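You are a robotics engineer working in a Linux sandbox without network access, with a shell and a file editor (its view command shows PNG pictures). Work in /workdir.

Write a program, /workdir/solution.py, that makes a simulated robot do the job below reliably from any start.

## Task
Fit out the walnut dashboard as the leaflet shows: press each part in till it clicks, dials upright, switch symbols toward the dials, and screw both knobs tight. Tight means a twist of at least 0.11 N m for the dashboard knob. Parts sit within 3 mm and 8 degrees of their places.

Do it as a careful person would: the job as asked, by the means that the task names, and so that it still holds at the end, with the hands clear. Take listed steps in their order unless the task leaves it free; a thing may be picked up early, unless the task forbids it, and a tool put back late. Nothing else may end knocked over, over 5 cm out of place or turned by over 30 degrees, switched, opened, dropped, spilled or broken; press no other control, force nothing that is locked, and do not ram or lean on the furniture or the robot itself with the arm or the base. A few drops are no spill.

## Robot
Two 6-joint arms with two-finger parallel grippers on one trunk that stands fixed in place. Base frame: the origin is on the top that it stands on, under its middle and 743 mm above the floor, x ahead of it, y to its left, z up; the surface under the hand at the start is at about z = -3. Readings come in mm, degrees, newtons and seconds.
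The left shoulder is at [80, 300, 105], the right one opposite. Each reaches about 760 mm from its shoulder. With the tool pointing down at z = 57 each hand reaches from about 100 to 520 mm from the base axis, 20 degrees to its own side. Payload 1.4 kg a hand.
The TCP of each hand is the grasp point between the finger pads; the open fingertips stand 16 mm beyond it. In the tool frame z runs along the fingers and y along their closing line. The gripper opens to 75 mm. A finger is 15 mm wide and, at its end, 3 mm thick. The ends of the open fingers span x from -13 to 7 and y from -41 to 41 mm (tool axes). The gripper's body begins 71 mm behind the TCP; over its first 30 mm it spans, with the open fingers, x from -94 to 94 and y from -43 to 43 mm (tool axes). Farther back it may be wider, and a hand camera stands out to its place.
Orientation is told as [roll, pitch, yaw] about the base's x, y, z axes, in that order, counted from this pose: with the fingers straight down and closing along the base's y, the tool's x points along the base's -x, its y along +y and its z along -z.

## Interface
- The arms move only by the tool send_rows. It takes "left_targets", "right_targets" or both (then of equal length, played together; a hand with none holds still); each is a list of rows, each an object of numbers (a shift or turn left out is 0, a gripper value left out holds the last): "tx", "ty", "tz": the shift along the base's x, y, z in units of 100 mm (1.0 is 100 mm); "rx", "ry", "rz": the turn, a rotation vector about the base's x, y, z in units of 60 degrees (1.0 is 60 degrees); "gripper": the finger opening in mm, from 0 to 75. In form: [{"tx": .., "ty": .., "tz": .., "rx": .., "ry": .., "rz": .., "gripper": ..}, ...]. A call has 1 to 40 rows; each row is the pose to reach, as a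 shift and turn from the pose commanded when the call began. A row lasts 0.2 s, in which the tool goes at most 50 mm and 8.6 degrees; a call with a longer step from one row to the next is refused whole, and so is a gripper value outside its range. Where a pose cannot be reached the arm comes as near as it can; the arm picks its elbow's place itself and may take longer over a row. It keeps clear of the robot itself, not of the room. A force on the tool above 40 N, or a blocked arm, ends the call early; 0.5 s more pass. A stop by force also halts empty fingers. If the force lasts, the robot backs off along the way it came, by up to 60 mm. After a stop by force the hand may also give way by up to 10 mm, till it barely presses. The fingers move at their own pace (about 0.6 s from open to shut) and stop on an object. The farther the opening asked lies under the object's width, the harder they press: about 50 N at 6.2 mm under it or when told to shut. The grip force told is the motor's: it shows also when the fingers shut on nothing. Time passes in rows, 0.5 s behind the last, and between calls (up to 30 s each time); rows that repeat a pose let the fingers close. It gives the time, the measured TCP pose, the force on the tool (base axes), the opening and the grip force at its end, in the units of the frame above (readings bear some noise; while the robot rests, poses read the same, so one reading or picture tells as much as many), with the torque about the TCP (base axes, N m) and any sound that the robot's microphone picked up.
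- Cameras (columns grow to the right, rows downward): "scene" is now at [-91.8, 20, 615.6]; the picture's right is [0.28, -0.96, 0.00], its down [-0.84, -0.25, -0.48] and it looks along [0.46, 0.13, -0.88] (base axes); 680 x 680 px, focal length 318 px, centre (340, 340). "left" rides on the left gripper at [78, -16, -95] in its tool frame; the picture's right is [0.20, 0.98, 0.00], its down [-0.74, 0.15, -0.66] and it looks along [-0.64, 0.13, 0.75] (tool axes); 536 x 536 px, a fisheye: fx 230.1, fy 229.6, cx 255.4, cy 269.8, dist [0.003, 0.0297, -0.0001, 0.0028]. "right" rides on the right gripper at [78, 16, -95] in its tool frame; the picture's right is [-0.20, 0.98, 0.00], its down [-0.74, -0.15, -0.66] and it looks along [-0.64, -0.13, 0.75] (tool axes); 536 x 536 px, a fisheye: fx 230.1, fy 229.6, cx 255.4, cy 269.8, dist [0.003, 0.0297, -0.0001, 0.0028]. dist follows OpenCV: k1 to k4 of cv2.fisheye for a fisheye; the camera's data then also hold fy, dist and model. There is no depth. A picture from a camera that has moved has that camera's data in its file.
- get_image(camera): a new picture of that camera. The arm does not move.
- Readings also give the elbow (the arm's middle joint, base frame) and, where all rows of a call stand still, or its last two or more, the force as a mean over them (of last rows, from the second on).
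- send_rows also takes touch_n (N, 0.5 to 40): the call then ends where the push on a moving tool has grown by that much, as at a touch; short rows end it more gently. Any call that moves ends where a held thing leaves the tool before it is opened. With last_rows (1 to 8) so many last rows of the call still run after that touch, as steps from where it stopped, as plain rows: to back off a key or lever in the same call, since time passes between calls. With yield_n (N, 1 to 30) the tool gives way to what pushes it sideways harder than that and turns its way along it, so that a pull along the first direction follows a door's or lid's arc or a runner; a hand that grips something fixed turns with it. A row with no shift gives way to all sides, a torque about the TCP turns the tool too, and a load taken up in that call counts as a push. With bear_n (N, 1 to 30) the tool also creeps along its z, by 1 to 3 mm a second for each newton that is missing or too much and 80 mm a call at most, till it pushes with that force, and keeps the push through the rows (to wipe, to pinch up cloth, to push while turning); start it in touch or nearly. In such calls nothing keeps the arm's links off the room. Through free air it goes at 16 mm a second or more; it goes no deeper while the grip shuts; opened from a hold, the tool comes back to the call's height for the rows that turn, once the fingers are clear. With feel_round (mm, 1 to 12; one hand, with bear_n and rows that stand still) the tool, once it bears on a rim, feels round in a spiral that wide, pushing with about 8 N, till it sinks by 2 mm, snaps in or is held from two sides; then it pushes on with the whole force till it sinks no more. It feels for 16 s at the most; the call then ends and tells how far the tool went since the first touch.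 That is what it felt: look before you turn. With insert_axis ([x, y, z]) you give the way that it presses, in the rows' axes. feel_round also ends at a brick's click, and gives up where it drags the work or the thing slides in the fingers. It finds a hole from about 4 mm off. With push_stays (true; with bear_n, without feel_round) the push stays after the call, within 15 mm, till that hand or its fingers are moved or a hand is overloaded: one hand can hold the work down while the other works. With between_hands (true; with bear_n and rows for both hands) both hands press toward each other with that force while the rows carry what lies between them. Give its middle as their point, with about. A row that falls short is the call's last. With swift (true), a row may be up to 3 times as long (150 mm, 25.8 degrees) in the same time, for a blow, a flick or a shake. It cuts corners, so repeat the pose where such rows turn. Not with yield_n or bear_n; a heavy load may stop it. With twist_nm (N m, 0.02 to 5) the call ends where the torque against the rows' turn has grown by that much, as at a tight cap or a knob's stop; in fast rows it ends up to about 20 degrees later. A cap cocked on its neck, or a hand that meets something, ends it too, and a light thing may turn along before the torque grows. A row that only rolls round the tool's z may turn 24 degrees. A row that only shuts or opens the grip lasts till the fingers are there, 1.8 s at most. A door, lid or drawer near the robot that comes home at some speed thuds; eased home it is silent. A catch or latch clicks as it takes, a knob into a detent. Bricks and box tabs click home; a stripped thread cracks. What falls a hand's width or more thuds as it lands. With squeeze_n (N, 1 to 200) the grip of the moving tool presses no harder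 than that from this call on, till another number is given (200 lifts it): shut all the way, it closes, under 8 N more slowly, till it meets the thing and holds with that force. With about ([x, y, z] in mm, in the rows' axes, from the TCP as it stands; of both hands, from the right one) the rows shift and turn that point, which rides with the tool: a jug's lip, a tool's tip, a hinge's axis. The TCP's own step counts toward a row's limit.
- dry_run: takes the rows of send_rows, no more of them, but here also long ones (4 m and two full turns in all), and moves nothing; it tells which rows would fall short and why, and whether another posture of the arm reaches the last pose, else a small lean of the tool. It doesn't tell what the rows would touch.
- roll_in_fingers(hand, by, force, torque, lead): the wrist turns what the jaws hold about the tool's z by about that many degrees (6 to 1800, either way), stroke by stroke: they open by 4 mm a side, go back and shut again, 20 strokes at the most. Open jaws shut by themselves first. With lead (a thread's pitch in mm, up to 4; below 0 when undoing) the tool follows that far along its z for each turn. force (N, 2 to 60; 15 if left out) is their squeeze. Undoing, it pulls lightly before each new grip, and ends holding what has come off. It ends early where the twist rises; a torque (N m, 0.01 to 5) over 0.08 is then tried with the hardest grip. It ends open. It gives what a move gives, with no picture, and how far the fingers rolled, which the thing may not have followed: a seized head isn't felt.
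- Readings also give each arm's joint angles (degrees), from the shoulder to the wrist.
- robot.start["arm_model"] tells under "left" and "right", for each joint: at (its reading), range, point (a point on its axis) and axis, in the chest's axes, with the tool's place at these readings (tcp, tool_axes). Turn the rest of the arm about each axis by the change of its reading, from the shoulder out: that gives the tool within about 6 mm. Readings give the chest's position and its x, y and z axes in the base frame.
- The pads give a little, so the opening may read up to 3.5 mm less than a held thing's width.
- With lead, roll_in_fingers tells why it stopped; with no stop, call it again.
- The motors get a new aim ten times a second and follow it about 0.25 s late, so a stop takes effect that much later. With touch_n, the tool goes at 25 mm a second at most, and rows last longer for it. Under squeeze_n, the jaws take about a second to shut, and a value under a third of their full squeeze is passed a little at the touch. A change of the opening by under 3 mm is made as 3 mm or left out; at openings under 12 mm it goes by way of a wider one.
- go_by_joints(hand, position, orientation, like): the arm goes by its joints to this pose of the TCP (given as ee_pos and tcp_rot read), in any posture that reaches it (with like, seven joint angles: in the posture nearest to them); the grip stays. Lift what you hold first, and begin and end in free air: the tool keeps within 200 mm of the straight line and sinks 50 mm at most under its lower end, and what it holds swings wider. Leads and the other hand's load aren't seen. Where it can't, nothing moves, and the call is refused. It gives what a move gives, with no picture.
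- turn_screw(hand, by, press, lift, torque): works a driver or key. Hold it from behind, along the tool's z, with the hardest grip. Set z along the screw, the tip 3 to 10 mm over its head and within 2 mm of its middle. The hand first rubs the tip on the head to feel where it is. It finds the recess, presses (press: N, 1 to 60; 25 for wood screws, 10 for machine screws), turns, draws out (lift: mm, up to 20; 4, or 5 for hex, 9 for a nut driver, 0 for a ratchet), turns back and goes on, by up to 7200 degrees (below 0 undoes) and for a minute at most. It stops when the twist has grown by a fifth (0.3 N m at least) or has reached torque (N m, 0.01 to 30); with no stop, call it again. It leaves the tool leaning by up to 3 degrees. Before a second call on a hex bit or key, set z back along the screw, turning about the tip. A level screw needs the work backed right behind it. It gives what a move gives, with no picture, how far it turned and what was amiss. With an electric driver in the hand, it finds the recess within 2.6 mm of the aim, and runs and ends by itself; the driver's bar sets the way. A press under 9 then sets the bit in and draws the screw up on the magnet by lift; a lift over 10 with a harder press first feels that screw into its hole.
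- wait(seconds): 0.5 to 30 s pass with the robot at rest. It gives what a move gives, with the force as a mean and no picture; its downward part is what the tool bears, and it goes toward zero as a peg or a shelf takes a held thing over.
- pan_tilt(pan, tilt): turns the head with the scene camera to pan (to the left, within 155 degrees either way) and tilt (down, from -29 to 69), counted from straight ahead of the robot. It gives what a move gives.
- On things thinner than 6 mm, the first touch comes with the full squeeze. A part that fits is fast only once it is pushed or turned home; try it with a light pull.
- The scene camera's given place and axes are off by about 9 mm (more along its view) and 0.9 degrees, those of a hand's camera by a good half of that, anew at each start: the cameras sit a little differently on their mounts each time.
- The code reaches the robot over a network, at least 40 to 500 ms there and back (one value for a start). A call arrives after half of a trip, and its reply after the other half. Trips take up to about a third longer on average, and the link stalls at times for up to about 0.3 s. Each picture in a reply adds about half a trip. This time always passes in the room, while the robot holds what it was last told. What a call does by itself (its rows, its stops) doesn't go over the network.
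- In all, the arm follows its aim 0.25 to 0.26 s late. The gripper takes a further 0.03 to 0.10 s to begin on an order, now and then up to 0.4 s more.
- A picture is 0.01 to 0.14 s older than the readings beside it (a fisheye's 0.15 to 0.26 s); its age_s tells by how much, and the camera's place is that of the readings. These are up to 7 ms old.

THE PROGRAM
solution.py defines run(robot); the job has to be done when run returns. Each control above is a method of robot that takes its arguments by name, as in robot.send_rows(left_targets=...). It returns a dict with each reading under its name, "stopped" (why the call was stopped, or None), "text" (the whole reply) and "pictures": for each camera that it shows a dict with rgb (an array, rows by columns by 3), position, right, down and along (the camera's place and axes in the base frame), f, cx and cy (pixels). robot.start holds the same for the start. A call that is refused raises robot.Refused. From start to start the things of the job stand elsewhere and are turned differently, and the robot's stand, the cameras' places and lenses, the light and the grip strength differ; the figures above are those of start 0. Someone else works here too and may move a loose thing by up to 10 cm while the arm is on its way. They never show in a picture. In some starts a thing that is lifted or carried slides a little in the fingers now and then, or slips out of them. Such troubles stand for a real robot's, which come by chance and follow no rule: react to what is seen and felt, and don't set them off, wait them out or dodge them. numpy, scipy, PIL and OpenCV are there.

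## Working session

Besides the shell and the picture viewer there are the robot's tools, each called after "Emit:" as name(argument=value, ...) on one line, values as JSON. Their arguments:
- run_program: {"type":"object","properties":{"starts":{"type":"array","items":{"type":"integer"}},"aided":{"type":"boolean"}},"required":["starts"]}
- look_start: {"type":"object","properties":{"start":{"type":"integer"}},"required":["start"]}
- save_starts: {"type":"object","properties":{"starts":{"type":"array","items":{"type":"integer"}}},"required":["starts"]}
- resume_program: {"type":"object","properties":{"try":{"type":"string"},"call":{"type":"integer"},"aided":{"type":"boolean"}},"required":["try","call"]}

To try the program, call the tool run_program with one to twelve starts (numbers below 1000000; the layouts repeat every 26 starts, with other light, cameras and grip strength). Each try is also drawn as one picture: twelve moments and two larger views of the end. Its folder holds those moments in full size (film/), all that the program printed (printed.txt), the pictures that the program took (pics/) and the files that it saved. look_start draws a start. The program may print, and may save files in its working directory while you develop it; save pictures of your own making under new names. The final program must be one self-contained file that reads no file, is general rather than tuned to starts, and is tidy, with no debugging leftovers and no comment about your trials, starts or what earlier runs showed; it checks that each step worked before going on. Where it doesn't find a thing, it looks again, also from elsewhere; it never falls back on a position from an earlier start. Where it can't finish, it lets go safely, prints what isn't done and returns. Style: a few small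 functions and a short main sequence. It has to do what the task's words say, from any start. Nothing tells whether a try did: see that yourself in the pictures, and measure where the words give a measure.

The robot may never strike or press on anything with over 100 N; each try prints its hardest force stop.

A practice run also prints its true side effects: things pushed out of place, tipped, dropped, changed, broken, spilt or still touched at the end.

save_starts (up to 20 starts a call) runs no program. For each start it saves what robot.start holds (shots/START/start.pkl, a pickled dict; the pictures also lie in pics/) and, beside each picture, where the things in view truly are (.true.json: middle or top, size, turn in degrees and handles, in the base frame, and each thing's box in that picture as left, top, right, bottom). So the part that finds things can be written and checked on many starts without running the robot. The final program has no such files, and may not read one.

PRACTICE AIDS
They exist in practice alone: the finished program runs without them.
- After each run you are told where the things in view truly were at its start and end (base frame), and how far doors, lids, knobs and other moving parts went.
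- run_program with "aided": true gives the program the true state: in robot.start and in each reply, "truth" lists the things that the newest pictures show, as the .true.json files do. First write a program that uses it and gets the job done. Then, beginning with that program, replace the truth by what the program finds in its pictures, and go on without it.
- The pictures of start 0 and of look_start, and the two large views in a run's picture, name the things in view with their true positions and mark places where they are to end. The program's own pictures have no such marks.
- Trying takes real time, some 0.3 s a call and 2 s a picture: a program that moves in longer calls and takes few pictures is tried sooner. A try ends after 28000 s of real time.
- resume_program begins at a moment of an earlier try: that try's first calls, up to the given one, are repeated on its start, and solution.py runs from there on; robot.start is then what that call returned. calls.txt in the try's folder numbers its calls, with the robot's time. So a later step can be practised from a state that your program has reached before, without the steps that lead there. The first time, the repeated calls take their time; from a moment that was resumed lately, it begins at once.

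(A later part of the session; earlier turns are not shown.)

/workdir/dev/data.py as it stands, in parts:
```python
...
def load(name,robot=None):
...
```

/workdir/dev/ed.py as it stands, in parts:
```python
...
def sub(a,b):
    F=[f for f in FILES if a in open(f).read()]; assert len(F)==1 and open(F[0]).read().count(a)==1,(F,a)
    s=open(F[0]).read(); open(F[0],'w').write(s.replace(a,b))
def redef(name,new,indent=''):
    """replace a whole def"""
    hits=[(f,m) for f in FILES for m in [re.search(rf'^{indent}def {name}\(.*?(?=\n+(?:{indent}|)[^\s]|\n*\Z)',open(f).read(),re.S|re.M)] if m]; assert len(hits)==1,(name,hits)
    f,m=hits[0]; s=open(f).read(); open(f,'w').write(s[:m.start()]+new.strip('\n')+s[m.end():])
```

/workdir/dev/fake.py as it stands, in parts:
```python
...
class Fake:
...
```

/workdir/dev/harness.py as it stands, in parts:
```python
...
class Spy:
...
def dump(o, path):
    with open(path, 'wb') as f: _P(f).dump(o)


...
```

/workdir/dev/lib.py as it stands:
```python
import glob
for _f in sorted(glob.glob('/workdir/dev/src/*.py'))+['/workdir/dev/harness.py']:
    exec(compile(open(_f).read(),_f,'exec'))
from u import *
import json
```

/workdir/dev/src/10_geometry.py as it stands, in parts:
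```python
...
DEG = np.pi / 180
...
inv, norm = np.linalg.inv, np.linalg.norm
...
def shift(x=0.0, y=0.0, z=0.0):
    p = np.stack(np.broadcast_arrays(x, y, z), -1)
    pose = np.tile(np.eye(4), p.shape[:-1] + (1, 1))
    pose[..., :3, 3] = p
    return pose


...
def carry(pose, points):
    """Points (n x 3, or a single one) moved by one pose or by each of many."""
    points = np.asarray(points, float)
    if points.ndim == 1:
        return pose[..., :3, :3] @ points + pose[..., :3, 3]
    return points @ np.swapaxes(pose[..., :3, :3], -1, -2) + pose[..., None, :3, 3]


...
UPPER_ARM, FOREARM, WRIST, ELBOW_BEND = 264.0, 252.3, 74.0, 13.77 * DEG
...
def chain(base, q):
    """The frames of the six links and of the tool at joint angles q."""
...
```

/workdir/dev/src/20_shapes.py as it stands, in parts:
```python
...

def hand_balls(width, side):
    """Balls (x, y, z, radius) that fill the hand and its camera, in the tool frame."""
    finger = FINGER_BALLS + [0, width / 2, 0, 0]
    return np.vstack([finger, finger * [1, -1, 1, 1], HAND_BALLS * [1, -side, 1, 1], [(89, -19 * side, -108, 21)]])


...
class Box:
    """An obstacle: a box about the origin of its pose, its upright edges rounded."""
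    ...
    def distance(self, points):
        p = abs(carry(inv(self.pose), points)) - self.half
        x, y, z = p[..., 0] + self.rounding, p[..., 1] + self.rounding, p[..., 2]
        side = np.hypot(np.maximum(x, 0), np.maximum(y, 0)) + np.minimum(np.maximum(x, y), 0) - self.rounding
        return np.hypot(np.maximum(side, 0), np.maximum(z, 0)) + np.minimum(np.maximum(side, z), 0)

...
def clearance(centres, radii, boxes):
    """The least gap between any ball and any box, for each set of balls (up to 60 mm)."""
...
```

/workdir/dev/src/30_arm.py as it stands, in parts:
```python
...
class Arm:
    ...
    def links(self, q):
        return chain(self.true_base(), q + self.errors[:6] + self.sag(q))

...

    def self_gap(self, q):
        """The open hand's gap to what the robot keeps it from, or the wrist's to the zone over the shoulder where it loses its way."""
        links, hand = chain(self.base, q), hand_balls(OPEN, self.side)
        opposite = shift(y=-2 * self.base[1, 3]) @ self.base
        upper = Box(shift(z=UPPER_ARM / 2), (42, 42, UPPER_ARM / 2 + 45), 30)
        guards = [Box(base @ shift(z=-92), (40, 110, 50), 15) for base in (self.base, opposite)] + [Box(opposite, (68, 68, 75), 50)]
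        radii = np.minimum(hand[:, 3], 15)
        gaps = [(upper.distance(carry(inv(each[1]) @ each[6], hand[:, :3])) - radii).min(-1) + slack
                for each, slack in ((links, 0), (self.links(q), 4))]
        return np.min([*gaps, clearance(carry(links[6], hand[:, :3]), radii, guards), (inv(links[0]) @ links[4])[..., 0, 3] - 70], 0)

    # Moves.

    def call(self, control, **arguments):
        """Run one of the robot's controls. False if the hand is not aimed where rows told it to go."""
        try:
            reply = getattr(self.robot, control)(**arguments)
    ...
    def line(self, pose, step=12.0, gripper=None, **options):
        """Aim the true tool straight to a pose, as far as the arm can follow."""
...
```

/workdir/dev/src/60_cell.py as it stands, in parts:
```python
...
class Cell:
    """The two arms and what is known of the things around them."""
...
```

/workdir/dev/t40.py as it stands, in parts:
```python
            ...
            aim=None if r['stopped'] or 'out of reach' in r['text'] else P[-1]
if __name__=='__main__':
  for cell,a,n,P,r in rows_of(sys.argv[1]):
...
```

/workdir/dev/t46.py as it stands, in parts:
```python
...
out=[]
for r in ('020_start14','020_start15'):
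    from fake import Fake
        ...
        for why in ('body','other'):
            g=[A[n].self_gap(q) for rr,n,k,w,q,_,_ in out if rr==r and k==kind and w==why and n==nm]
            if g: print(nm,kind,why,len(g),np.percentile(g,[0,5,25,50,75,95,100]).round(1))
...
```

```bash
cd /workdir/dev; cat > plot.py <<'E'
import numpy as np, cv2
def scatter(x,y,c=None,size=(480,400),title='',eq=False,crange=None):
    W,H=size; im=np.full((H,W,3),255,np.uint8); x=np.asarray(x,float); y=np.asarray(y,float)
    x0,x1,y0,y1=x.min(),x.max(),y.min(),y.max(); sx=(W-60)/(x1-x0+1e-9); sy=(H-50)/(y1-y0+1e-9)
    if eq: sx=sy=min(sx,sy)
    f=lambda a,b:(int(45+(a-x0)*sx),int(H-25-(b-y0)*sy))
    for lo,hi,ax in((x0,x1,0),(y0,y1,1)):
        st=10**np.floor(np.log10((hi-lo+1e-9)/5)); st*=min((1,2,5,10),key=lambda k:abs((hi-lo)/st/k-7))
        for v in np.arange(np.ceil(lo/st)*st,hi,st):
            if ax==0: cv2.line(im,f(v,y0),f(v,y1),(220,220,220)); cv2.putText(im,'%g'%v,(f(v,y0)[0]-10,H-8),0,.35,(0,0,0))
            else: cv2.line(im,f(x0,v),f(x1,v),(220,220,220)); cv2.putText(im,'%g'%v,(2,f(x0,v)[1]+4),0,.35,(0,0,0))
    if c is None: col=np.zeros((len(x),3),int)
    else:
        c=np.asarray(c,float); lo,hi=crange or (c.min(),c.max()); col=cv2.applyColorMap((255*np.clip((c-lo)/(hi-lo+1e-9),0,1)).astype(np.uint8)[:,None],cv2.COLORMAP_JET)[:,0].astype(int); title+=' c %.0f..%.0f'%(lo,hi)
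    for a,b,k in zip(x,y,col): cv2.circle(im,f(a,b),2,k.tolist(),-1)
    cv2.putText(im,title,(50,15),0,.45,(0,0,0)); return im
def sheet(ims,n=3):
    while len(ims)%n: ims.append(ims[0]*0+255)
    cv2.imwrite('/workdir/v/a.png',np.vstack([np.hstack(ims[i:i+n]) for i in range(0,len(ims),n)]))
E
cat > t48.py <<'E'
from data import *
from plot import *
out=pickle.load(open('keep2.pkl','rb'))
cam=[];tip=[];otip=[]
for r,name,kind,why,q,dq,base in out:
    if why not in('body',): continue
    side=np.sign(base[1,3]); links,hand=chain(base,q),hand_balls(75,side); rr=np.minimum(hand[:,3],15); upper = Box(shift(z=UPPER_ARM / 2), (42, 42, UPPER_ARM / 2 + 45), 30)
    opp=shift(y=-2*base[1,3])@base
    C=carry(inv(links[1])@links[6],hand[:,:3]); W=carry(links[6],hand[:,:3])
    g=np.array([upper.distance(C)-rr,Box(base @ shift(z=-92), (40, 110, 50), 15).distance(W)-rr,Box(opp @ shift(z=-92), (40, 110, 50), 15).distance(W)-rr,Box(opp, (68, 68, 75), 50).distance(W)-rr]); k,j=np.unravel_index(g.argmin(),g.shape)
    if k==0 and hand[j,0]==89: cam.append([*C[j],*(W[j]-base[:3,3])])
    if k==1 and hand[j,2]==14: tip.append((W[j]-base[:3,3])*[1,-side,1]+[0,0,105])
    if k==0 and hand[j,2]==14: otip.append([*C[j],*(W[j]-base[:3,3])])
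c,t,o=map(np.array,(cam,tip,otip))
sheet([scatter(c[:,0],c[:,1],c[:,2],title='cam in upper xy',eq=1),scatter(c[:,2],np.hypot(c[:,0],c[:,1]),c[:,1],title='cam z r'),scatter(c[:,3],c[:,4],c[:,5],title='cam base xy',eq=1),
 scatter(t[:,1],t[:,0],t[:,2],title='tip foot y x',eq=1),scatter(t[:,1],t[:,2],t[:,0],title='tip foot y z',eq=1),scatter(o[:,2],np.hypot(o[:,0],o[:,1]),o[:,1],title='tip upper z r')])
E
python t48.py 2>&1 | tail
```

```text
(no output)
```

View /workdir/v/a.png

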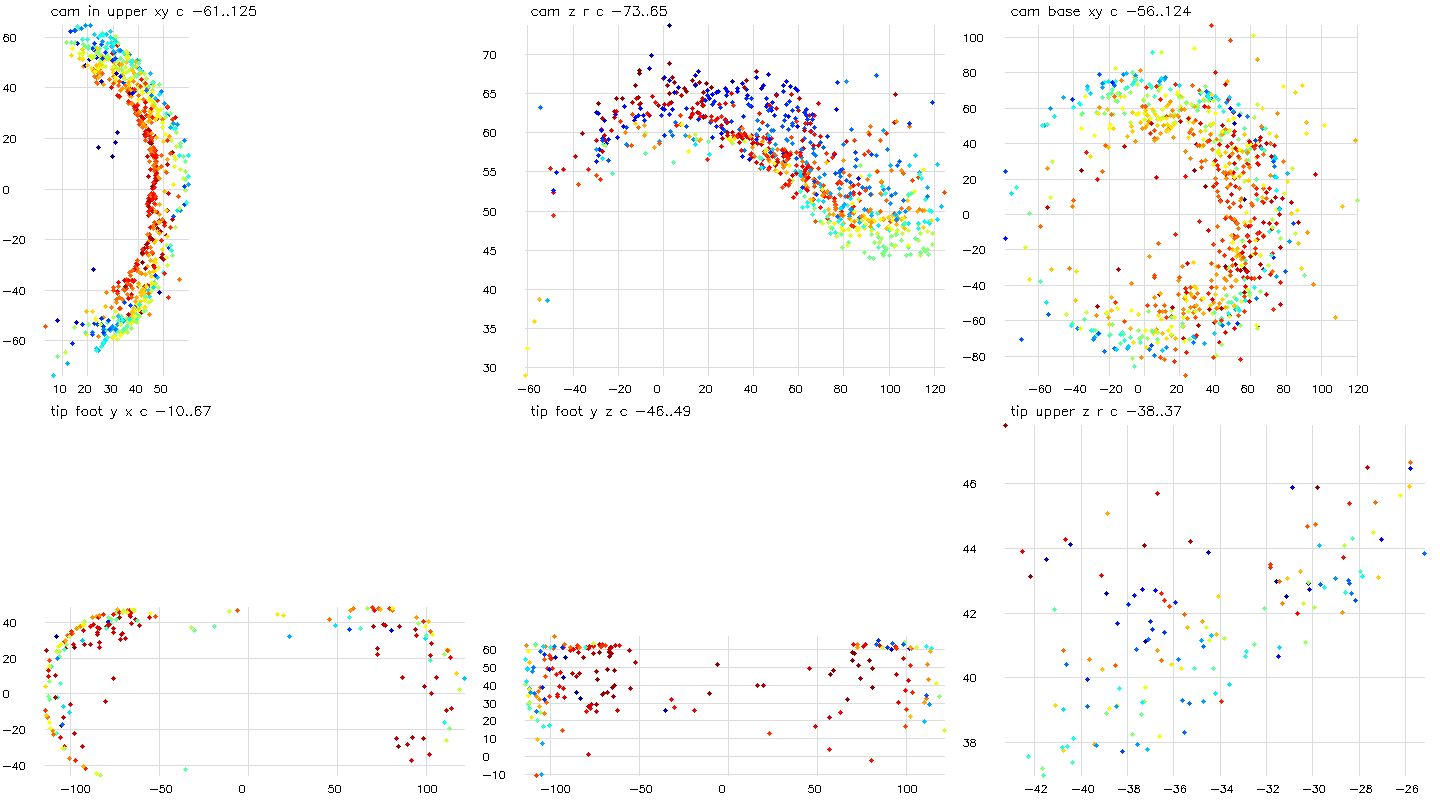

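```bash
cd /workdir/dev; cat > t49.py <<'E'
from data import *
from plot import *
import collections
out=[o for o in pickle.load(open('keep2.pkl','rb')) if o[2]<2 and o[3] in('body','free')]
q=np.array([o[4] for o in out]); side=np.array([np.sign(o[6][1,3]) for o in out]); free=np.array([o[3]=='free' for o in out])
L=chain(np.eye(4),q); T=L[6]; T0=inv(L[0])@T; T1=inv(L[1])@T
def sd(p,c,h,ro):
    p=abs(p-c)-h; x,y,z=p[...,0]+ro,p[...,1]+ro,p[...,2]
    s=np.hypot(np.maximum(x,0),np.maximum(y,0))+np.minimum(np.maximum(x,y),0)-ro
    return np.hypot(np.maximum(s,0),np.maximum(z,0))+np.minimum(np.maximum(s,z),0)
# obstacles: centre3 half3 rounding inflate
O0=np.array([[0,0,-92,36,104,44,5,6],[0,0,0,36,36,34,36,6],[0,0,132,25,30,132,20,6],[0,0,-30,32,32,20,32,6]],float)
F0=np.array([(4.5,39,14,2),(3,41,-5,4),(1,44,-20,7),(-2,46,-38,10),(-4,48,-62,13),(-40,48,-66,12),(-82,55,-62,10),(-46,45,-39,9),(-28,43,-22,6),(-15,41,-7,4.5),(-2,39,14,2)],float)
C0=np.array([(89+a,19+b,-108+c,8) for a,b,c in((0,-10,10),(0,10,10),(5,-10,-10),(5,10,-10))]+[(-4,31,-77,14),(-4,-31,-77,14),(45,10,-119,10)],float)
x0=np.r_[O0.ravel(),F0.ravel(),C0.ravel()]
def unpack(x): return x[:O0.size].reshape(-1,8),x[O0.size:O0.size+F0.size].reshape(-1,4),x[O0.size+F0.size:].reshape(-1,4)
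def G(x):
    O,F,C=unpack(x); F=np.vstack([F,(F[1:]+F[:-1])/2])
    B=np.concatenate([np.broadcast_to(np.vstack([F,F*[1,-1,1,1]]),(len(q),2*len(F),4)),C*np.stack([side**0,-side,side**0,side**0],1)[:,None]],1)
    P=[B[...,:3]@A[:,:3,:3].swapaxes(1,2)+A[:,None,:3,3] for A in(T,T1,T0)]
    return np.stack([sd(p,o[:3],o[3:6],o[6])-o[7]-B[...,3] for p,o in zip((P[0],P[1][...,[0,2,1]],P[1],P[2]),O)],1)
def res(x):
    g=G(x).min((1,2)); return np.r_[np.where(free,np.minimum(g+2,0),g),(x-x0)/8]
if __name__=='__main__':
    s=optimize.least_squares(res,x0,loss='soft_l1',max_nfev=30); x=s.x; pickle.dump(x,open('keepfit.pkl','wb'))
    for a in unpack(x): print(a.round(1))
    g=G(x); r=g.min((1,2)); k=g.min(2).argmin(1); j=g.min(1).argmin(1)
    for i in range(4): print(i,(k==i).sum(),np.percentile(r[(k==i)&~free],[0,2,10,50,90,98,100]).round(1) if (k==i).any() else '')
    print(np.bincount(np.where(j<42,j%21,j-21)))
E
time python t49.py 2>&1 | tail -50
```

```text
[[  0.3   1.6 -91.4  40.7 109.5  44.6  37.1  -1.1]
 [-16.5  18.2   0.8  19.5  24.2   0.2   1.3  41.2]
 [ 29.4  -1.9 129.3  -4.8 104.5 134.7 115.9   8.7]
 [  0.   -0.  -30.   32.   32.   20.   32.    6. ]]
[[  4.   38.9  11.9   6. ]
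 [  5.6  42.2  -4.6   4.6]
 [  2.9  44.6 -20.5   7.6]
 [  2.6  54.7 -46.8   8.5]
 [  0.6  58.  -62.9   9.8]
 [-40.2  38.4 -64.   27.6]
 [-84.2  52.  -61.7  15.8]
 [-56.4  53.7 -43.2   7.4]
 [-29.6  39.9 -29.9  16. ]
 [-17.6  42.1  -2.7   5.2]
 [ -7.6  42.5  16.2   1.7]]
[[  86.8   14.6  -97.5    6.7]
 [  82.8   34.2  -96.1    2.3]
 [ 101.2   14.1 -108.9    3.8]
 [  89.3   37.5 -116.4    3.2]
 [   7.7   35.   -30.     3.8]
 [  -4.8  -38.9  -81.8   16.8]
 [  67.9   14.3 -111.9   16.8]]
0 1031 [-12.3  -6.7  -2.4   0.1   2.1   3.4   7.8]
1 1949 [-5.4 -2.4 -1.2 -0.   1.4  3.7  8. ]
2 425 [-7.  -4.9 -1.9  0.1  1.9  3.7  9.1]
3 0 
[327  58 142 342 261  53  65  54 107  25  99  95 120 238 133  71  14  32  97  94  31 198 240 222  62  25  37 163]
real	1m36.508s
user	1m19.824s
sys	0m19.907s
```

```bash
cd /workdir/dev; cat > t50.py <<'E'
from data import *
from plot import *
import collections
out=[o for o in pickle.load(open('keep2.pkl','rb')) if o[3] in('body','free','other') and o[2]<2]
q=np.array([o[4] for o in out]); side=np.array([np.sign(o[6][1,3]) for o in out]); free=np.array([o[3]=='free' for o in out])
L=chain(np.eye(4),q); T=L[6]; T1=inv(L[1])@T
def sd(p,c,h,ro):
    p=abs(p-c)-h; x,y,z=p[...,0]+ro,p[...,1]+ro,p[...,2]
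    s=np.hypot(np.maximum(x,0),np.maximum(y,0))+np.minimum(np.maximum(x,y),0)-ro
    return np.hypot(np.maximum(s,0),np.maximum(z,0))+np.minimum(np.maximum(s,z),0)
O0=np.array([0,40,109,-47,30, 2,4,2,40, 2,6,28,0,0.])
F0=np.array([(4,39,12,6),(2,46,-20,7),(1,58,-60,9),(-40,48,-66,16),(-84,52,-62,15),(-44,48,-36,9),(-7,42,14,3)],float)
C0=np.array([(87,15,-97,6),(83,34,-96,4),(101,14,-109,4),(89,37,-116,4),(68,14,-112,16)],float)
x0=np.r_[O0.ravel(),F0.ravel(),C0.ravel()]
def unpack(x): return x[:O0.size],x[O0.size:O0.size+F0.size].reshape(-1,4),x[O0.size+F0.size:].reshape(-1,4)
def PB(x):
    O,F,C=unpack(x); F=np.concatenate(np.linspace(F,np.roll(F,-1,0),4,endpoint=False,axis=1))
    B=np.concatenate([np.broadcast_to(np.vstack([F,F*[1,-1,1,1]]),(len(q),2*len(F),4)),C*np.stack([side**0,-side,side**0,side**0],1)[:,None]],1)
    return [B[...,:3]@A[:,:3,:3].swapaxes(1,2)+A[:,None,:3,3] for A in(T,T1)],B
def G(x):
    O=x; P,B=PB(x)
    return np.stack([sd(P[0],[O[0],0,O[3]-100],[O[1],O[2],100],O[4]),sd(P[1],[0,O[12],O[13]],O[5:8],0)-O[8],sd(P[1],[0,0,132],[O[9],O[10],132],0)-O[11]],1)-B[:,None,:,3]
def res(x):
    g=G(x).min((1,2)); return np.r_[np.where(free,np.minimum(g+2,0),g),(x-x0)/4]
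if __name__=='__main__':
    s=optimize.least_squares(res,x0,loss='soft_l1',max_nfev=30); x=s.x; pickle.dump(x,open('keepfit.pkl','wb'))
    for a in unpack(x): print(a.round(1))
    g=G(x); r=g.min((1,2)); k=g.min(2).argmin(1); j=g.min(1).argmin(1)
    for i in range(3): print(i,(k==i).sum(),np.percentile(r[(k==i)&~free],[0,2,10,50,90,98,100]).round(1) if (k==i).any() else '')
    print(np.bincount(np.where(j<56,j%28,j-28)))
    P,B=PB(x); p0,p1=(p[np.arange(len(j)),j] for p in P); m=[(k==i)&~free for i in range(3)]; cr=(-4,4)
    sheet([scatter(p0[m[0],1],p0[m[0],0],r[m[0]],title='foot y x',crange=cr),scatter(p0[m[0],1],p0[m[0],2],r[m[0]],title='foot y z',crange=cr),scatter(p1[m[1],1],np.arctan2(p1[m[1],2],p1[m[1],0])/DEG,r[m[1]],title='hub y ang',crange=cr),
      scatter(p1[m[2],1],p1[m[2],2],r[m[2]],title='tube y z',crange=cr),scatter(j[~free]+np.random.rand((~free).sum())*.7,r[~free],k[~free],title='ball'),scatter(q[~free,1]/DEG,r[~free],k[~free],title='q1')])
E
time python t50.py 2>&1 | tail -50
```

```text
[  0.2  40.2 108.7 -47.6  36.7  -2.2  -3.2  20.9  48.2   0.3  -1.6  34.9   0.5  19.5]
[[  5.   38.8  12.5   4.7]
 [  2.3  43.5 -21.5   8.5]
 [  2.1  58.9 -60.3   8.2]
 [-13.1  41.8 -67.4  24.8]
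 [-85.7  52.5 -62.2  14.2]
 [-35.8  42.9 -38.1  14.9]
 [ -8.3  41.8  15.9   1.2]]
[[  88.2   13.6  -96.6    4.4]
 [  81.8   34.7  -89.6   -3.3]
 [  95.1   13.8 -111.1    8.2]
 [  85.4   27.8 -111.8   11.9]
 [  67.5   -3.6 -102.8   -1.8]]
0 1029 [-14.6  -6.7  -2.6   0.1   2.4   3.7   8.8]
1 2124 [-7.8 -2.9 -1.4 -0.   1.4  3.6  9.3]
2 252 [-3.2 -2.3 -0.8  0.   1.   2.4  2.8]
[286  77  98 155 113 194 178 148 382  34  36  29  91  64  30  17  50  11  53  84  62 104  78  55  72  15  18   5 185 180 206 181 114]
real	0m42.950s
user	0m38.803s
sys	0m6.965s
```

View /workdir/v/a.png

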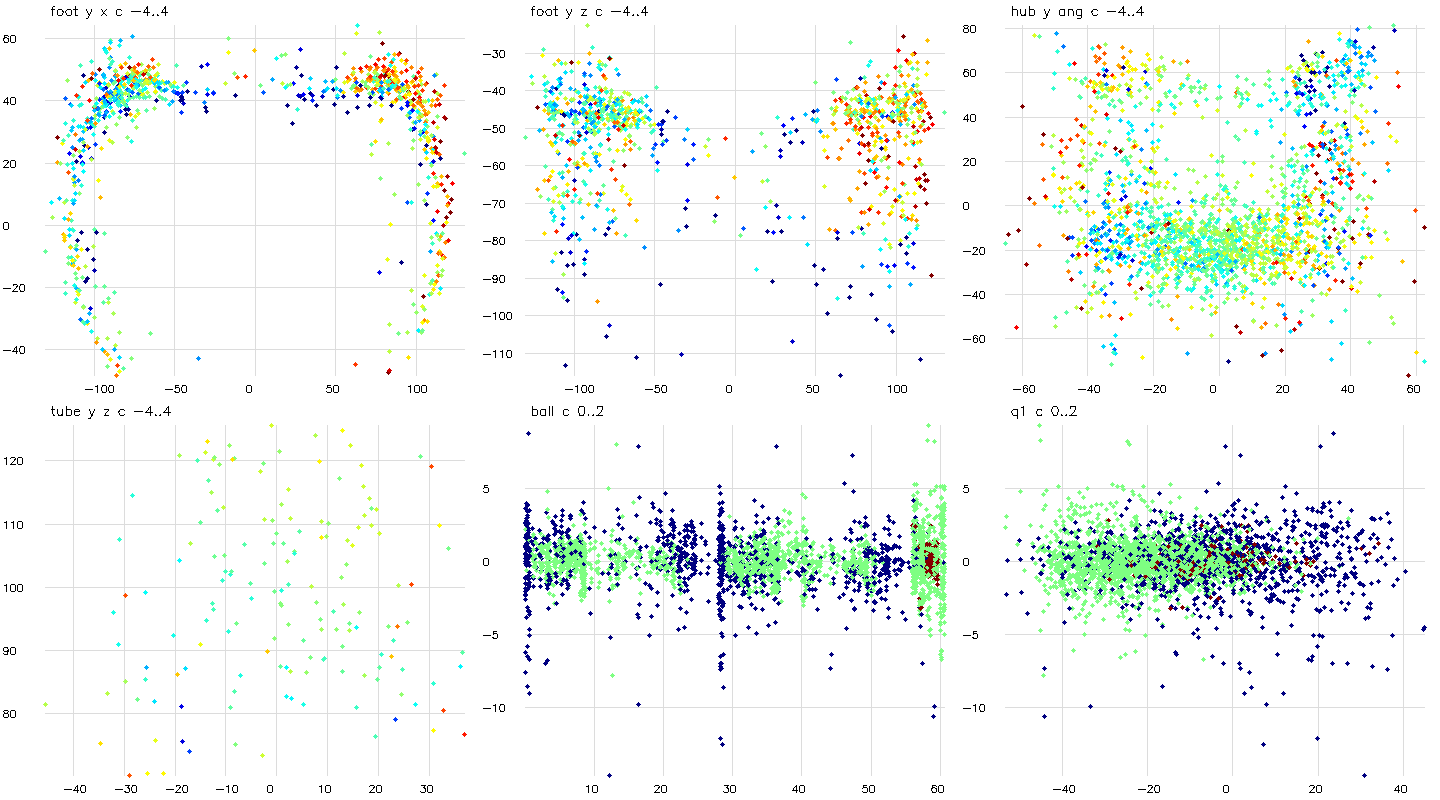

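```bash
cd /workdir/dev; cat > t51.py <<'E'
from data import *
from plot import *
import collections
out=[o for o in pickle.load(open('keep2.pkl','rb')) if o[3] in('body','free','other')]
q=np.array([o[4] for o in out]); side=np.array([np.sign(o[6][1,3]) for o in out]); free=np.array([o[3]=='free' for o in out]); oth=np.array([o[2]==2 for o in out])
L=chain(np.eye(4),q); T=shift(y=600*side*oth)@L[6]; L1=L[1].copy()
L1[oth]=chain(np.eye(4),DEG*np.array([[-25*s,-35,110,60,0,0] for s in side[oth]]))[1]; T1=inv(L1)@T
def seg(p,x,y,z0,z1,r): return np.sqrt((p[...,0]-x)**2+(p[...,1]-y)**2+(p[...,2]-np.clip(p[...,2],z0,z1))**2)-r
O0=np.array([[0,75,-90,-80,42],[0,-72,-90,-80,42],[0,0,-90,-70,38],[0,0,0,40,45],[0,0,0,264,34]],float)
F0=np.array([(5,39,12.5,4.7),(2,44,-21,8.5),(2,58,-60,8),(-20,44,-66,20),(-85,52,-62,14),(-36,43,-38,14),(-7,42,14,3)],float)
C0=np.array([(88,14,-97,5),(83,30,-96,4),(95,14,-111,8),(86,28,-112,11)],float)
x0=np.r_[O0.ravel(),F0.ravel(),C0.ravel()]
def unpack(x): return x[:O0.size].reshape(-1,5),x[O0.size:O0.size+F0.size].reshape(-1,4),x[O0.size+F0.size:].reshape(-1,4)
def PB(x):
    O,F,C=unpack(x); F=np.concatenate(np.linspace(F,np.roll(F,-1,0),4,endpoint=False,axis=1))
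    B=np.concatenate([np.broadcast_to(np.vstack([F,F*[1,-1,1,1]]),(len(q),2*len(F),4)),C*np.stack([side**0,-side,side**0,side**0],1)[:,None]],1)
    return [B[...,:3]@A[:,:3,:3].swapaxes(1,2)+A[:,None,:3,3] for A in(T,T1)],B
def G(x):
    O=unpack(x)[0]; P,B=PB(x)
    return np.stack([seg(P[i>2],*o) for i,o in enumerate(O)],1)-B[:,None,:,3]
def res(x):
    g=G(x).min((1,2)); return np.r_[np.where(free,np.minimum(g+2,0),g),(x-x0)/4]
if __name__=='__main__':
    s=optimize.least_squares(res,x0,loss='soft_l1',max_nfev=30); x=s.x; pickle.dump(x,open('keepfit.pkl','wb'))
    for a in unpack(x): print(a.round(1))
    g=G(x); r=g.min((1,2)); k=g.min(2).argmin(1); j=g.min(1).argmin(1)
    for o in(0,1):
      for i in range(5):
        m=(k==i)&~free&(oth==o); print(o,i,m.sum(),np.percentile(r[m],[0,2,10,50,90,98,100]).round(1) if m.any() else '')
    print(np.bincount(np.where(j<56,j%28,j-28)))
    P,B=PB(x); p0,p1=(p[np.arange(len(j)),j] for p in P); m=[(k<3)&~free,(k==3)&~free,(k==4)&~free]; cr=(-4,4)
    sheet([scatter(p0[m[0],1],p0[m[0],0],r[m[0]],title='foot y x',crange=cr),scatter(p0[m[0],1],p0[m[0],2],r[m[0]],title='foot y z',crange=cr),scatter(p1[m[1],1],np.arctan2(p1[m[1],2],p1[m[1],0])/DEG,r[m[1]],title='hub y ang',crange=cr),
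      scatter(p1[m[2],1],p1[m[2],2],r[m[2]],title='tube y z',crange=cr),scatter(j[~free]+np.random.rand((~free).sum())*.7,r[~free],k[~free],title='ball'),scatter(q[~free,1]/DEG,r[~free],k[~free],title='q1')])
E
time python t51.py 2>&1 | tail -50
```

```text
[[  2.8  70.5 -66.4 -66.4  37.5]
 [  0.7 -68.  -67.4 -67.9  38.6]
 [ -0.3  -2.7 -81.3 -61.   38.2]
 [ -8.    0.6  -4.9  40.8  47.2]
 [ -5.4   0.5   0.  264.   34.5]]
[[  7.4  41.1  14.6   5.1]
 [  3.4  43.5 -11.9  10.1]
 [  4.7  62.6 -54.5   7.7]
 [ -9.6  46.1 -61.6  24.5]
 [-95.9  75.7 -59.4  -3.5]
 [-31.5  47.1 -28.4  13. ]
 [-13.2  43.1  16.7   2. ]]
[[  85.2   17.8 -103.5   15.6]
 [  86.8   35.   -88.6   -1.8]
 [ 101.6   14.5 -109.     7.5]
 [  91.1   28.1 -110.7   12.7]]
0 0 462 [-18.9 -11.8  -4.2  -0.3   2.7   5.1  12.1]
0 1 523 [-16.7  -8.7  -3.5  -0.1   3.3   5.3  15.4]
0 2 27 [-8.9 -6.2 -2.7 -0.3  3.4  4.5  5.2]
0 3 2054 [-8.4 -4.1 -2.   0.   1.4  3.6  8.7]
0 4 172 [-2.7 -1.4 -0.9 -0.   1.4  2.6  3.3]
1 0 131 [-13.4  -8.2  -1.4   1.2   4.5  16.4  26.7]
1 1 30 [0.  0.5 1.4 2.5 4.7 5.7 6.7]
1 2 0 
1 3 179 [-3.4 -3.1 -2.4  0.6  5.9  8.   8.7]
1 4 3 [-0.4 -0.4 -0.3  0.1  2.2  2.6  2.7]
[374  99 123 128 140 259 225 210 388  45  41  35 139  65  20  15  34  19  78 123  94 103  79  87 138  22  26  28 344 208 204 195]
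real	0m21.689s
user	0m17.690s
sys	0m6.472s
```

View /workdir/v/a.png

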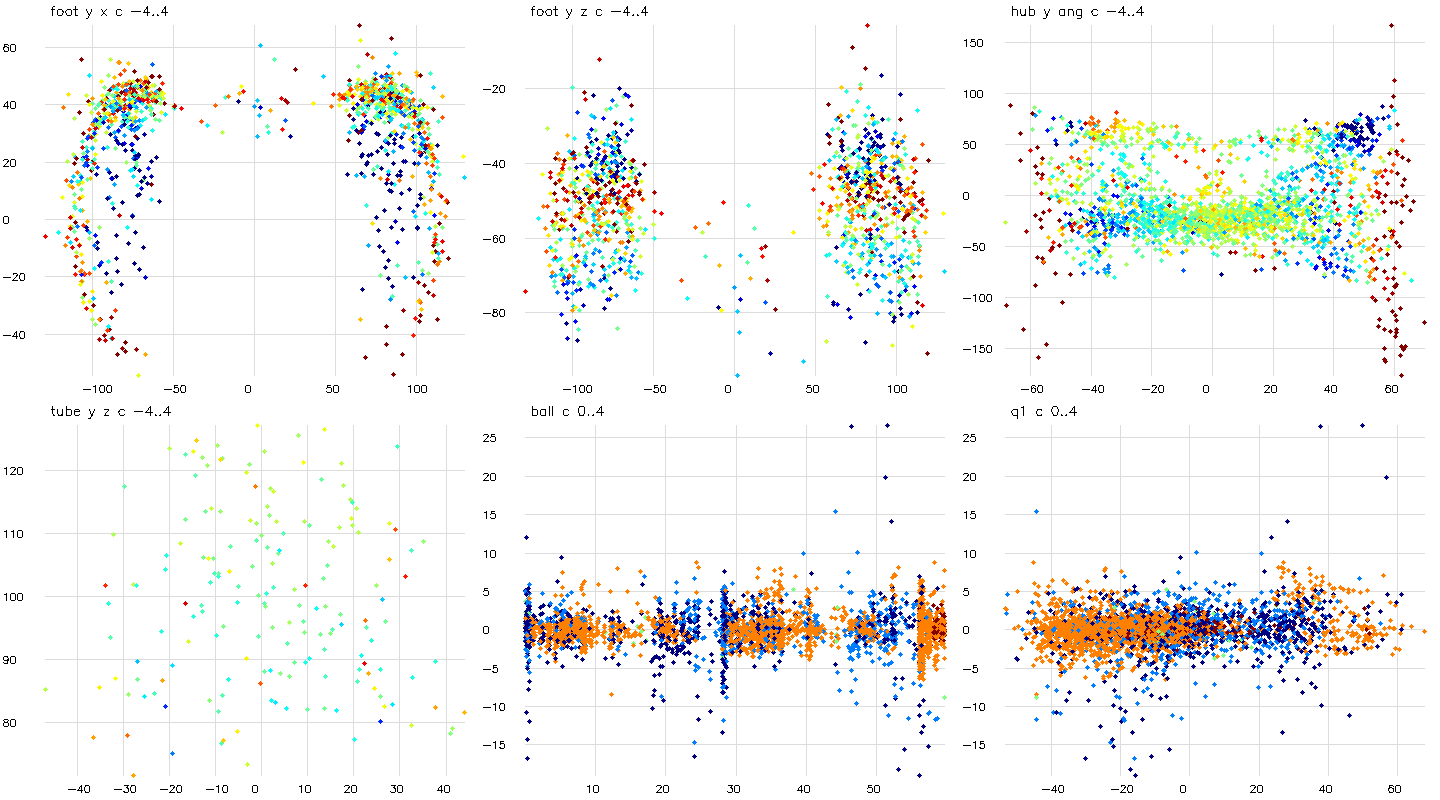

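```bash
cd /workdir/dev; cat > t52.py <<'E'
from data import *
from plot import *
import collections
out=[o for o in pickle.load(open('keep2.pkl','rb')) if o[3] in('body','free','other')]
q=np.array([o[4] for o in out]); side=np.array([np.sign(o[6][1,3]) for o in out]); free=np.array([o[3]=='free' for o in out]); oth=np.array([o[2]==2 for o in out])
L=chain(np.eye(4),q); T=shift(y=600*side*oth)@L[6]; L1=L[1].copy()
L1[oth]=chain(np.eye(4),DEG*np.array([[-25*s,-35,110,60,0,0] for s in side[oth]]))[1]; T1=inv(L1)@T
def sd(p,c,h,ro):
    p=abs(p-c)-h; x,y,z=p[...,0]+ro,p[...,1]+ro,p[...,2]
    s=np.hypot(np.maximum(x,0),np.maximum(y,0))+np.minimum(np.maximum(x,y),0)-ro
    return np.hypot(np.maximum(s,0),np.maximum(z,0))+np.minimum(np.maximum(s,z),0)
O0=np.array([0,74,-47,40,38,30,-71, 36, -2,0,20,21,46, 0,0,34,4.])
F0=np.array([(5,39,12.5,4.7),(2,44,-21,8.5),(2,58,-60,8),(-20,44,-66,20),(-85,52,-62,14),(-36,43,-38,14),(-7,42,14,3)],float)
C0=np.array([(88,14,-97,5),(83,30,-96,4),(95,14,-111,8),(86,28,-112,11)],float)
x0=np.r_[O0.ravel(),F0.ravel(),C0.ravel()]
def unpack(x): return x[:O0.size],x[O0.size:O0.size+F0.size].reshape(-1,4),x[O0.size+F0.size:].reshape(-1,4)
def PB(x):
    O,F,C=unpack(x); F=np.concatenate(np.linspace(F,np.roll(F,-1,0),6,endpoint=False,axis=1))
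    B=np.concatenate([np.broadcast_to(np.vstack([F,F*[1,-1,1,1]]),(len(q),2*len(F),4)),C*np.stack([side**0,-side,side**0,side**0],1)[:,None]],1)
    return [B[...,:3]@A[:,:3,:3].swapaxes(1,2)+A[:,None,:3,3] for A in(T,T1)],B
def G(x):
    O=x; P,B=PB(x)
    return np.stack([sd(P[0],[O[0],y,O[2]-100],[O[3],O[4],100],O[5]) for y in(O[1],O[6])]+[sd(P[0],[O[0],0,O[2]-100],[O[7],70,100],0),
       sd(P[1],O[8:11],[0,0,O[11]],0)-O[12]-O[16]*oth[:,None],sd(P[1],[O[13],O[14],132],[0,0,132],0)-O[15]],1)-B[:,None,:,3]
def res(x):
    g=G(x).min((1,2)); return np.r_[np.where(free,np.minimum(g+2,0),g),(x-x0)/3]
if __name__=='__main__':
    s=optimize.least_squares(res,x0,loss='soft_l1',max_nfev=30); x=s.x; pickle.dump(x,open('keepfit.pkl','wb'))
    for a in unpack(x): print(a.round(1))
    g=G(x); r=g.min((1,2)); k=g.min(2).argmin(1); j=g.min(1).argmin(1)
    for o in(0,1):
      for i in range(5):
        m=(k==i)&~free&(oth==o); print(o,i,m.sum(),np.percentile(r[m],[0,2,10,50,90,98,100]).round(1) if m.any() else '')
    for rr in('020_start14','020_start15'):
      for s_ in(1,-1):
        print(rr,s_,[np.median(r[(k==i)&~free&~oth&(side==s_)&np.array([o[0]==rr for o in out])]).round(1) for i in range(5)])
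    P,B=PB(x); p0,p1=(p[np.arange(len(j)),j] for p in P); m=[(k<3)&~free,(k==3)&~free,(k==4)&~free]; cr=(-4,4)
    sheet([scatter(p0[m[0],1],p0[m[0],0],r[m[0]],title='foot y x',crange=cr),scatter(p0[m[0],1],p0[m[0],2],r[m[0]],title='foot y z',crange=cr),scatter(p1[m[1],1],np.arctan2(p1[m[1],2],p1[m[1],0])/DEG,r[m[1]],title='hub y ang',crange=cr),
      scatter(q[~free,4]/DEG,r[~free],k[~free],title='q4'),scatter(j[~free]+np.random.rand((~free).sum())*.7,r[~free],k[~free],title='ball'),scatter(q[~free,5]/DEG,r[~free],k[~free],title='q5')])
E
time python t52.py 2>&1 | tail -50
```

```text
[ -0.3  70.6 -49.6  42.   40.   41.3 -67.3  35.8  -7.4   0.6  16.8  21.7  49.9  -3.9   0.5  36.    0.8]
[[  6.3  39.4  15.8   3.4]
 [  4.8  44.9 -13.4   5.3]
 [  3.7  61.6 -55.4   5.8]
 [-11.4  43.6 -63.   23.1]
 [-86.7  55.6 -57.5  11.8]
 [-29.6  42.8 -30.5  13.9]
 [ -9.7  39.4  16.7   2.7]]
[[  85.8   18.1 -102.7   12.4]
 [  86.9   33.5  -85.4   -5.9]
 [  99.5   14.5 -108.9    6.2]
 [  89.7   27.4 -110.    10.8]]
0 0 430 [-10.9  -7.   -2.8   0.3   1.8   3.    8.6]
0 1 503 [-11.7  -4.3  -1.9  -0.4   1.7   3.7  10.3]
0 2 37 [-9.3 -6.1 -4.3  0.3  4.3  5.9  6. ]
0 3 2100 [-8.5 -3.9 -1.9  0.1  1.4  3.6  8. ]
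0 4 168 [-1.8 -1.3 -0.8 -0.   1.2  2.3  3.5]
1 0 122 [-3.9 -1.8 -0.3  0.8  2.1  5.3 25.8]
1 1 30 [-0.1 -0.   0.1  1.5  2.9  3.5  4.1]
1 2 0 
1 3 189 [-3.9 -3.5 -2.7  0.2  6.1  7.7 17.1]
1 4 2 [-0.1 -0.1  0.1  0.9  1.8  2.   2. ]
020_start14 1 [np.float64(-1.4), np.float64(1.3), np.float64(-3.9), np.float64(0.1), np.float64(0.1)]
020_start14 -1 [np.float64(0.5), np.float64(-0.4), np.float64(0.5), np.float64(0.1), np.float64(-0.0)]
020_start15 1 [np.float64(-1.2), np.float64(1.8), np.float64(0.3), np.float64(0.1), np.float64(-0.0)]
020_start15 -1 [np.float64(0.6), np.float64(-0.6), np.float64(-0.3), np.float64(0.1), np.float64(-0.1)]
real	1m39.371s
user	1m30.373s
sys	0m11.529s
```

View /workdir/v/a.png

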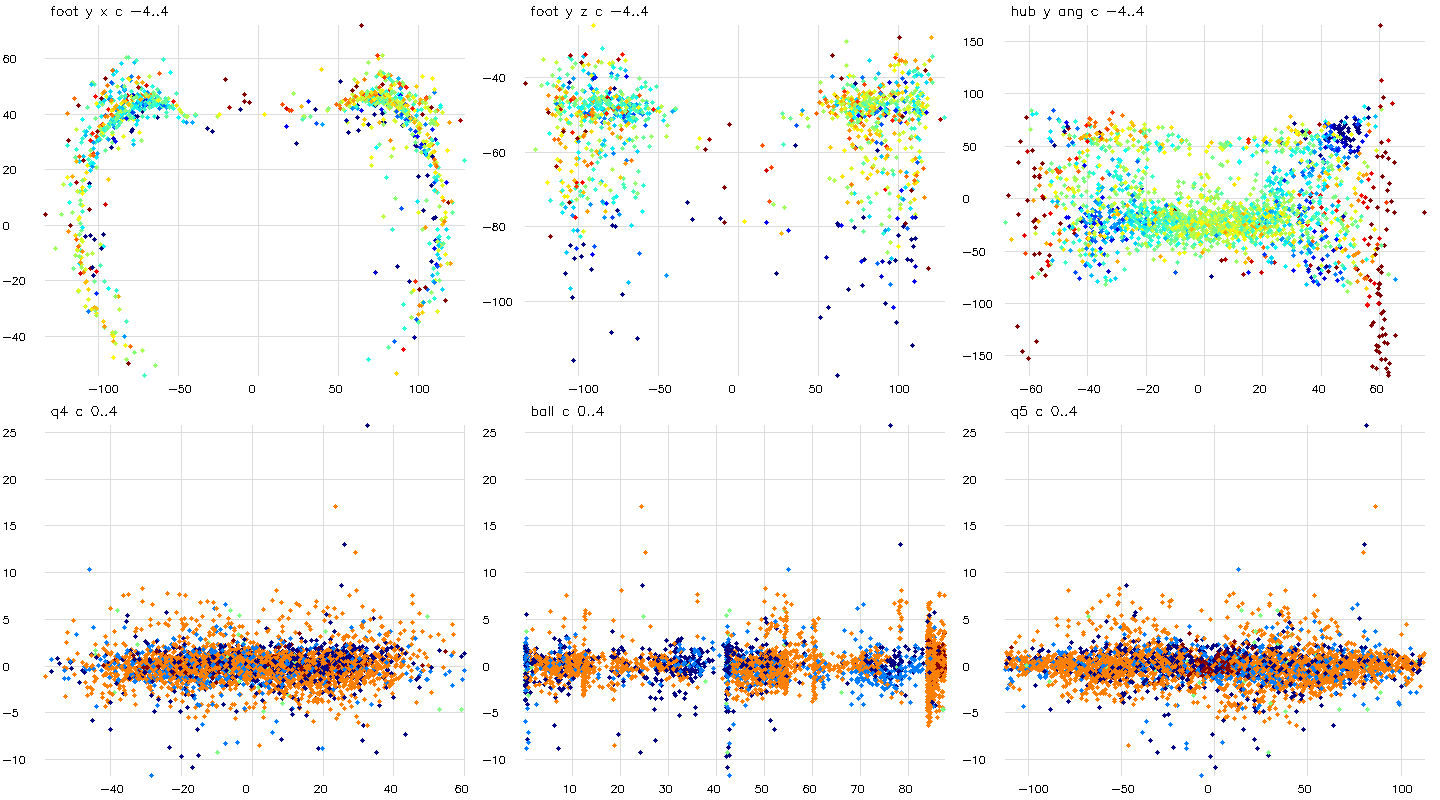

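```bash
cd /workdir/dev; cat ed.py; cat t43.py; cat t44.py; cat res.sh; cat m7.py; cat > e8.py <<'E'
from ed import *
redef('self_gap','''
    def self_gap(self, q):
        """The hand's gap to what the robot keeps it from, or the wrist's to the zone over the shoulder."""
        links, hull = chain(self.base, q), HULL * [1, -self.side, 1, 1]
        opposite = shift(y=-2 * self.base[1, 3]) @ self.base
        mounts = [Box(base @ shift(0, y, -100), (depth, 42, 50), 38)
                  for base in (self.base, opposite) for y, depth in ((-68, 42), (0, 38), (68, 42))]
        gaps = [clearance(carry(links[6], hull[:, :3]), hull[:, 3], mounts) - 3, (inv(links[0]) @ links[4])[..., 0, 3] - 70]
        true_links, resting = self.links(q), chain(opposite, self.rest * [-1, 1, 1, 1, 1, 1])
        for upper, hand, margin in ((links, links, 3), (true_links, true_links, -4), (resting, links, 7)):
            x, y, z = carry(inv(upper[1]) @ hand[6], hull[:, :3]).T
            for back, length, radius in ((7, 39, 50), (4, UPPER_ARM, 36)):
                away = np.sqrt((x + back) ** 2 + y ** 2 + (z - np.clip(z, -5, length)) ** 2).T
                gaps.append((away - hull[:, 3]).min(-1) - radius - margin)
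        return np.min(gaps, 0)
''',4)
sub('''def hand_balls(width, side):''','''# The robot keeps a wider hull clear of itself: the rims of the open fingers, whatever their opening, and the camera.
RIM = np.array([(6, 39, 16, 3.5), (5, 45, -13, 5), (4, 62, -55, 6), (-11, 44, -63, 23), (-87, 56, -57, 12),
                (-30, 43, -30, 14), (-10, 39, 17, 3)])
HULL = np.vstack([*np.linspace(RIM, np.roll(RIM, 1, 0), 4, endpoint=False)])
HULL = np.vstack([HULL, HULL * [1, -1, 1, 1], (86, 18, -103, 12.5), (99, 15, -109, 6), (90, 27, -110, 11),
                  (-86, 0, -85, 15), (-44, 0, -150, 25)])


def hand_balls(width, side):''')
E
python e8.py; sed -n 88,110p src/10_geometry.py; cat > t53.py <<'E'
from data import *
from fake import Fake
out=pickle.load(open('keep2.pkl','rb')); cell=Cell(Spy(Fake(14))); A={a.name:a for a in cell.arms}; Arm.sag=lambda s,q:0*q
for kind in range(3):
  for nm in A:
    for why in ('body','other'):
        g=A[nm].self_gap(np.reshape([q for rr,n,k,w,q,_,_ in out if k==kind and w==why and n==nm],(-1,6)))
        if len(g): print(nm,kind,why,len(g),np.percentile(g,[0,5,25,50,75,95,99,100]).round(1))
print(A['left'].self_gap(A['left'].rest))
E
python t53.py 2>&1 | tail
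```

```text
import glob,re
FILES=sorted(glob.glob('/workdir/dev/src/*.py'))
def sub(a,b):
    F=[f for f in FILES if a in open(f).read()]; assert len(F)==1 and open(F[0]).read().count(a)==1,(F,a)
    s=open(F[0]).read(); open(F[0],'w').write(s.replace(a,b))
def redef(name,new,indent=''):
    """replace a whole def"""
    hits=[(f,m) for f in FILES for m in [re.search(rf'^{indent}def {name}\(.*?(?=\n+(?:{indent}|)[^\s]|\n*\Z)',open(f).read(),re.S|re.M)] if m]; assert len(hits)==1,(name,hits)
    f,m=hits[0]; s=open(f).read(); open(f,'w').write(s[:m.start()]+new.strip('\n')+s[m.end():])
# corridor cases offline
import sys; sys.argv=['',8]
src=open('t10.py').read().split("os.makedirs")[0]; exec(src)
from t23 import cases
def more():
    yield from cases()
    for n,i in ((5,10),(7,14),(10,9)):
        c,V=surveyed(n)
        for p in c.parts[:i]: p.pose=c.panel@shift(*p.place)
        yield n,c,c.parts[i]
os.chdir('/tmp/f')
for run,c,p in more():
    r=Spy(Fake(8)); c.robot=r; open('trace.txt','w'); t=time.time()
    for x in c.parts: x.presses_left=0; x.mishaps=[]; x.done=c.parts.index(x)<c.parts.index(p)
    for a in c.arms: a.robot=r; a.note(r.start); a.resync(); a.line(shift(z=135 - a.tool()[2, 3]) @ a.tool())
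    print(run,p.name,p.centre()); fit(c,p)
    print(''.join(l for l in open('trace.txt') if l.split()[1] in('pinch','shove','push','SETBACK','plan')),int(time.time()-t),'s')
from t23 import *
for run,c,p in cases():
    if p.name!=sys.argv[1]: continue
    p.mishaps=[]; a=c.arms[1]; a.held=c.parts[14]; a.width=26
    for pitch in (-40,-20,0,20,40):
        a.hold=inv(shift(z=7)@turn(Y,pitch*DEG)@DOWN@shift(*-PINCH))
        for h in (0,180,190):
            cost,T,goal=plan_shove(c,a,p,h)
            if T is None: print(pitch,h,'blocked'); continue
            print(p.name,pitch,h,round(cost,1),hand_costs(c,a,p,T,26,True,20),*c.gaps(a,a.joints(T),c.obstacles(a,p),26,True)[:,::2].round(),(a.joints(T[1])/DEG).round())
#!/bin/bash
# res.sh run call "part indices"
cat > /workdir/dev/m9.py <<F
def run(robot):
    robot = Spy(robot); robot.n = $2; cell = revive('/workdir/runs/$1/c%04d.pkl' % $2, robot)
    for p in cell.parts: p.__dict__.setdefault('presses_left', 0); p.__dict__.setdefault('carried', False)
    $4
    try:
        for i in [$3]: fit(cell, cell.parts[i])
        park(cell)
    finally:
        dump((cell, robot.log), 'state.pkl')
F
/workdir/dev/build.sh m9.py
real_run = run


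def run(robot):
    robot = Spy(robot)
    try:
        real_run(robot)
    finally:
        dump((CELL[0] if CELL else None, robot.log), 'state.pkl')
        print('calls', robot.n, 'pictures', robot.pics, 'cpu', int(time.process_time()), 't', robot.log[-1][3].get('t'))
    m = turn(Z, -heading) @ pose
    pitch = np.arctan2(m[..., 0, 2], m[..., 2, 2]) % (2 * np.pi)
    r, h = np.hypot(x, y) - 20 - WRIST * np.sin(pitch), z - WRIST * np.cos(pitch)
    c = np.clip((r * r + h * h - UPPER_ARM ** 2 - FOREARM ** 2) / (2 * UPPER_ARM * FOREARM), -1, np.cos(9 * DEG))
    bend = np.arccos(c)
    lift = np.arctan2(r, h) - np.arctan2(FOREARM * np.sin(bend), UPPER_ARM + FOREARM * c)
    elbow = bend + ELBOW_BEND
    return np.stack([heading, lift, elbow, pitch - lift - elbow, -np.arcsin(np.clip(m[..., 1, 2], -1, 1)),
                     np.arctan2(m[..., 1, 0], m[..., 1, 1])], -1)


left 0 body 345 [-13.4 -10.8  -5.5  -2.3   1.3   5.1   6.7   8.2]
right 0 body 1918 [-13.5 -10.6  -5.6  -2.8   0.5   4.3   6.2  10.1]
left 1 body 233 [-13.3  -9.7  -5.2  -2.1   0.3   3.6   6.4   7.8]
right 1 body 742 [-13.3 -10.4  -5.7  -2.8   0.4   4.7   8.1  16.5]
left 2 body 119 [-13.1 -10.9  -5.6  -2.2   0.4   4.5   7.7   8. ]
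left 2 other 155 [-14.  -12.4 -11.3  -9.6  -7.   -0.2   1.3   2.6]
right 2 body 30 [-11.9  -9.4  -6.3  -2.3   1.7   4.9   5.    5. ]
right 2 other 39 [-21.4 -12.3 -10.8  -9.2  -6.2  -2.1  -0.5  -0. ]
60.0Traceback (most recent call last):
  File "/workdir/dev/e8.py", line 2, in <module>
    redef('self_gap','''
    ~~~~~^^^^^^^^^^^^^^^
        def self_gap(self, q):
        ^^^^^^^^^^^^^^^^^^^^^^
    ...<12 lines>...
            return np.min(gaps, 0)
            ^^^^^^^^^^^^^^^^^^^^^^
    ''',4)
    ^^^^^^
  File "/workdir/dev/ed.py", line 8, in redef
    hits=[(f,m) for f in FILES for m in [re.search(rf'^{indent}def {name}\(.*?(?=\n+(?:{indent}|)[^\s]|\n*\Z)',open(f).read(),re.S|re.M)] if m]; assert len(hits)==1,(name,hits)
                                                                                                                                                        ^^^^^^^^^^^^
AssertionError: ('self_gap', [])
```

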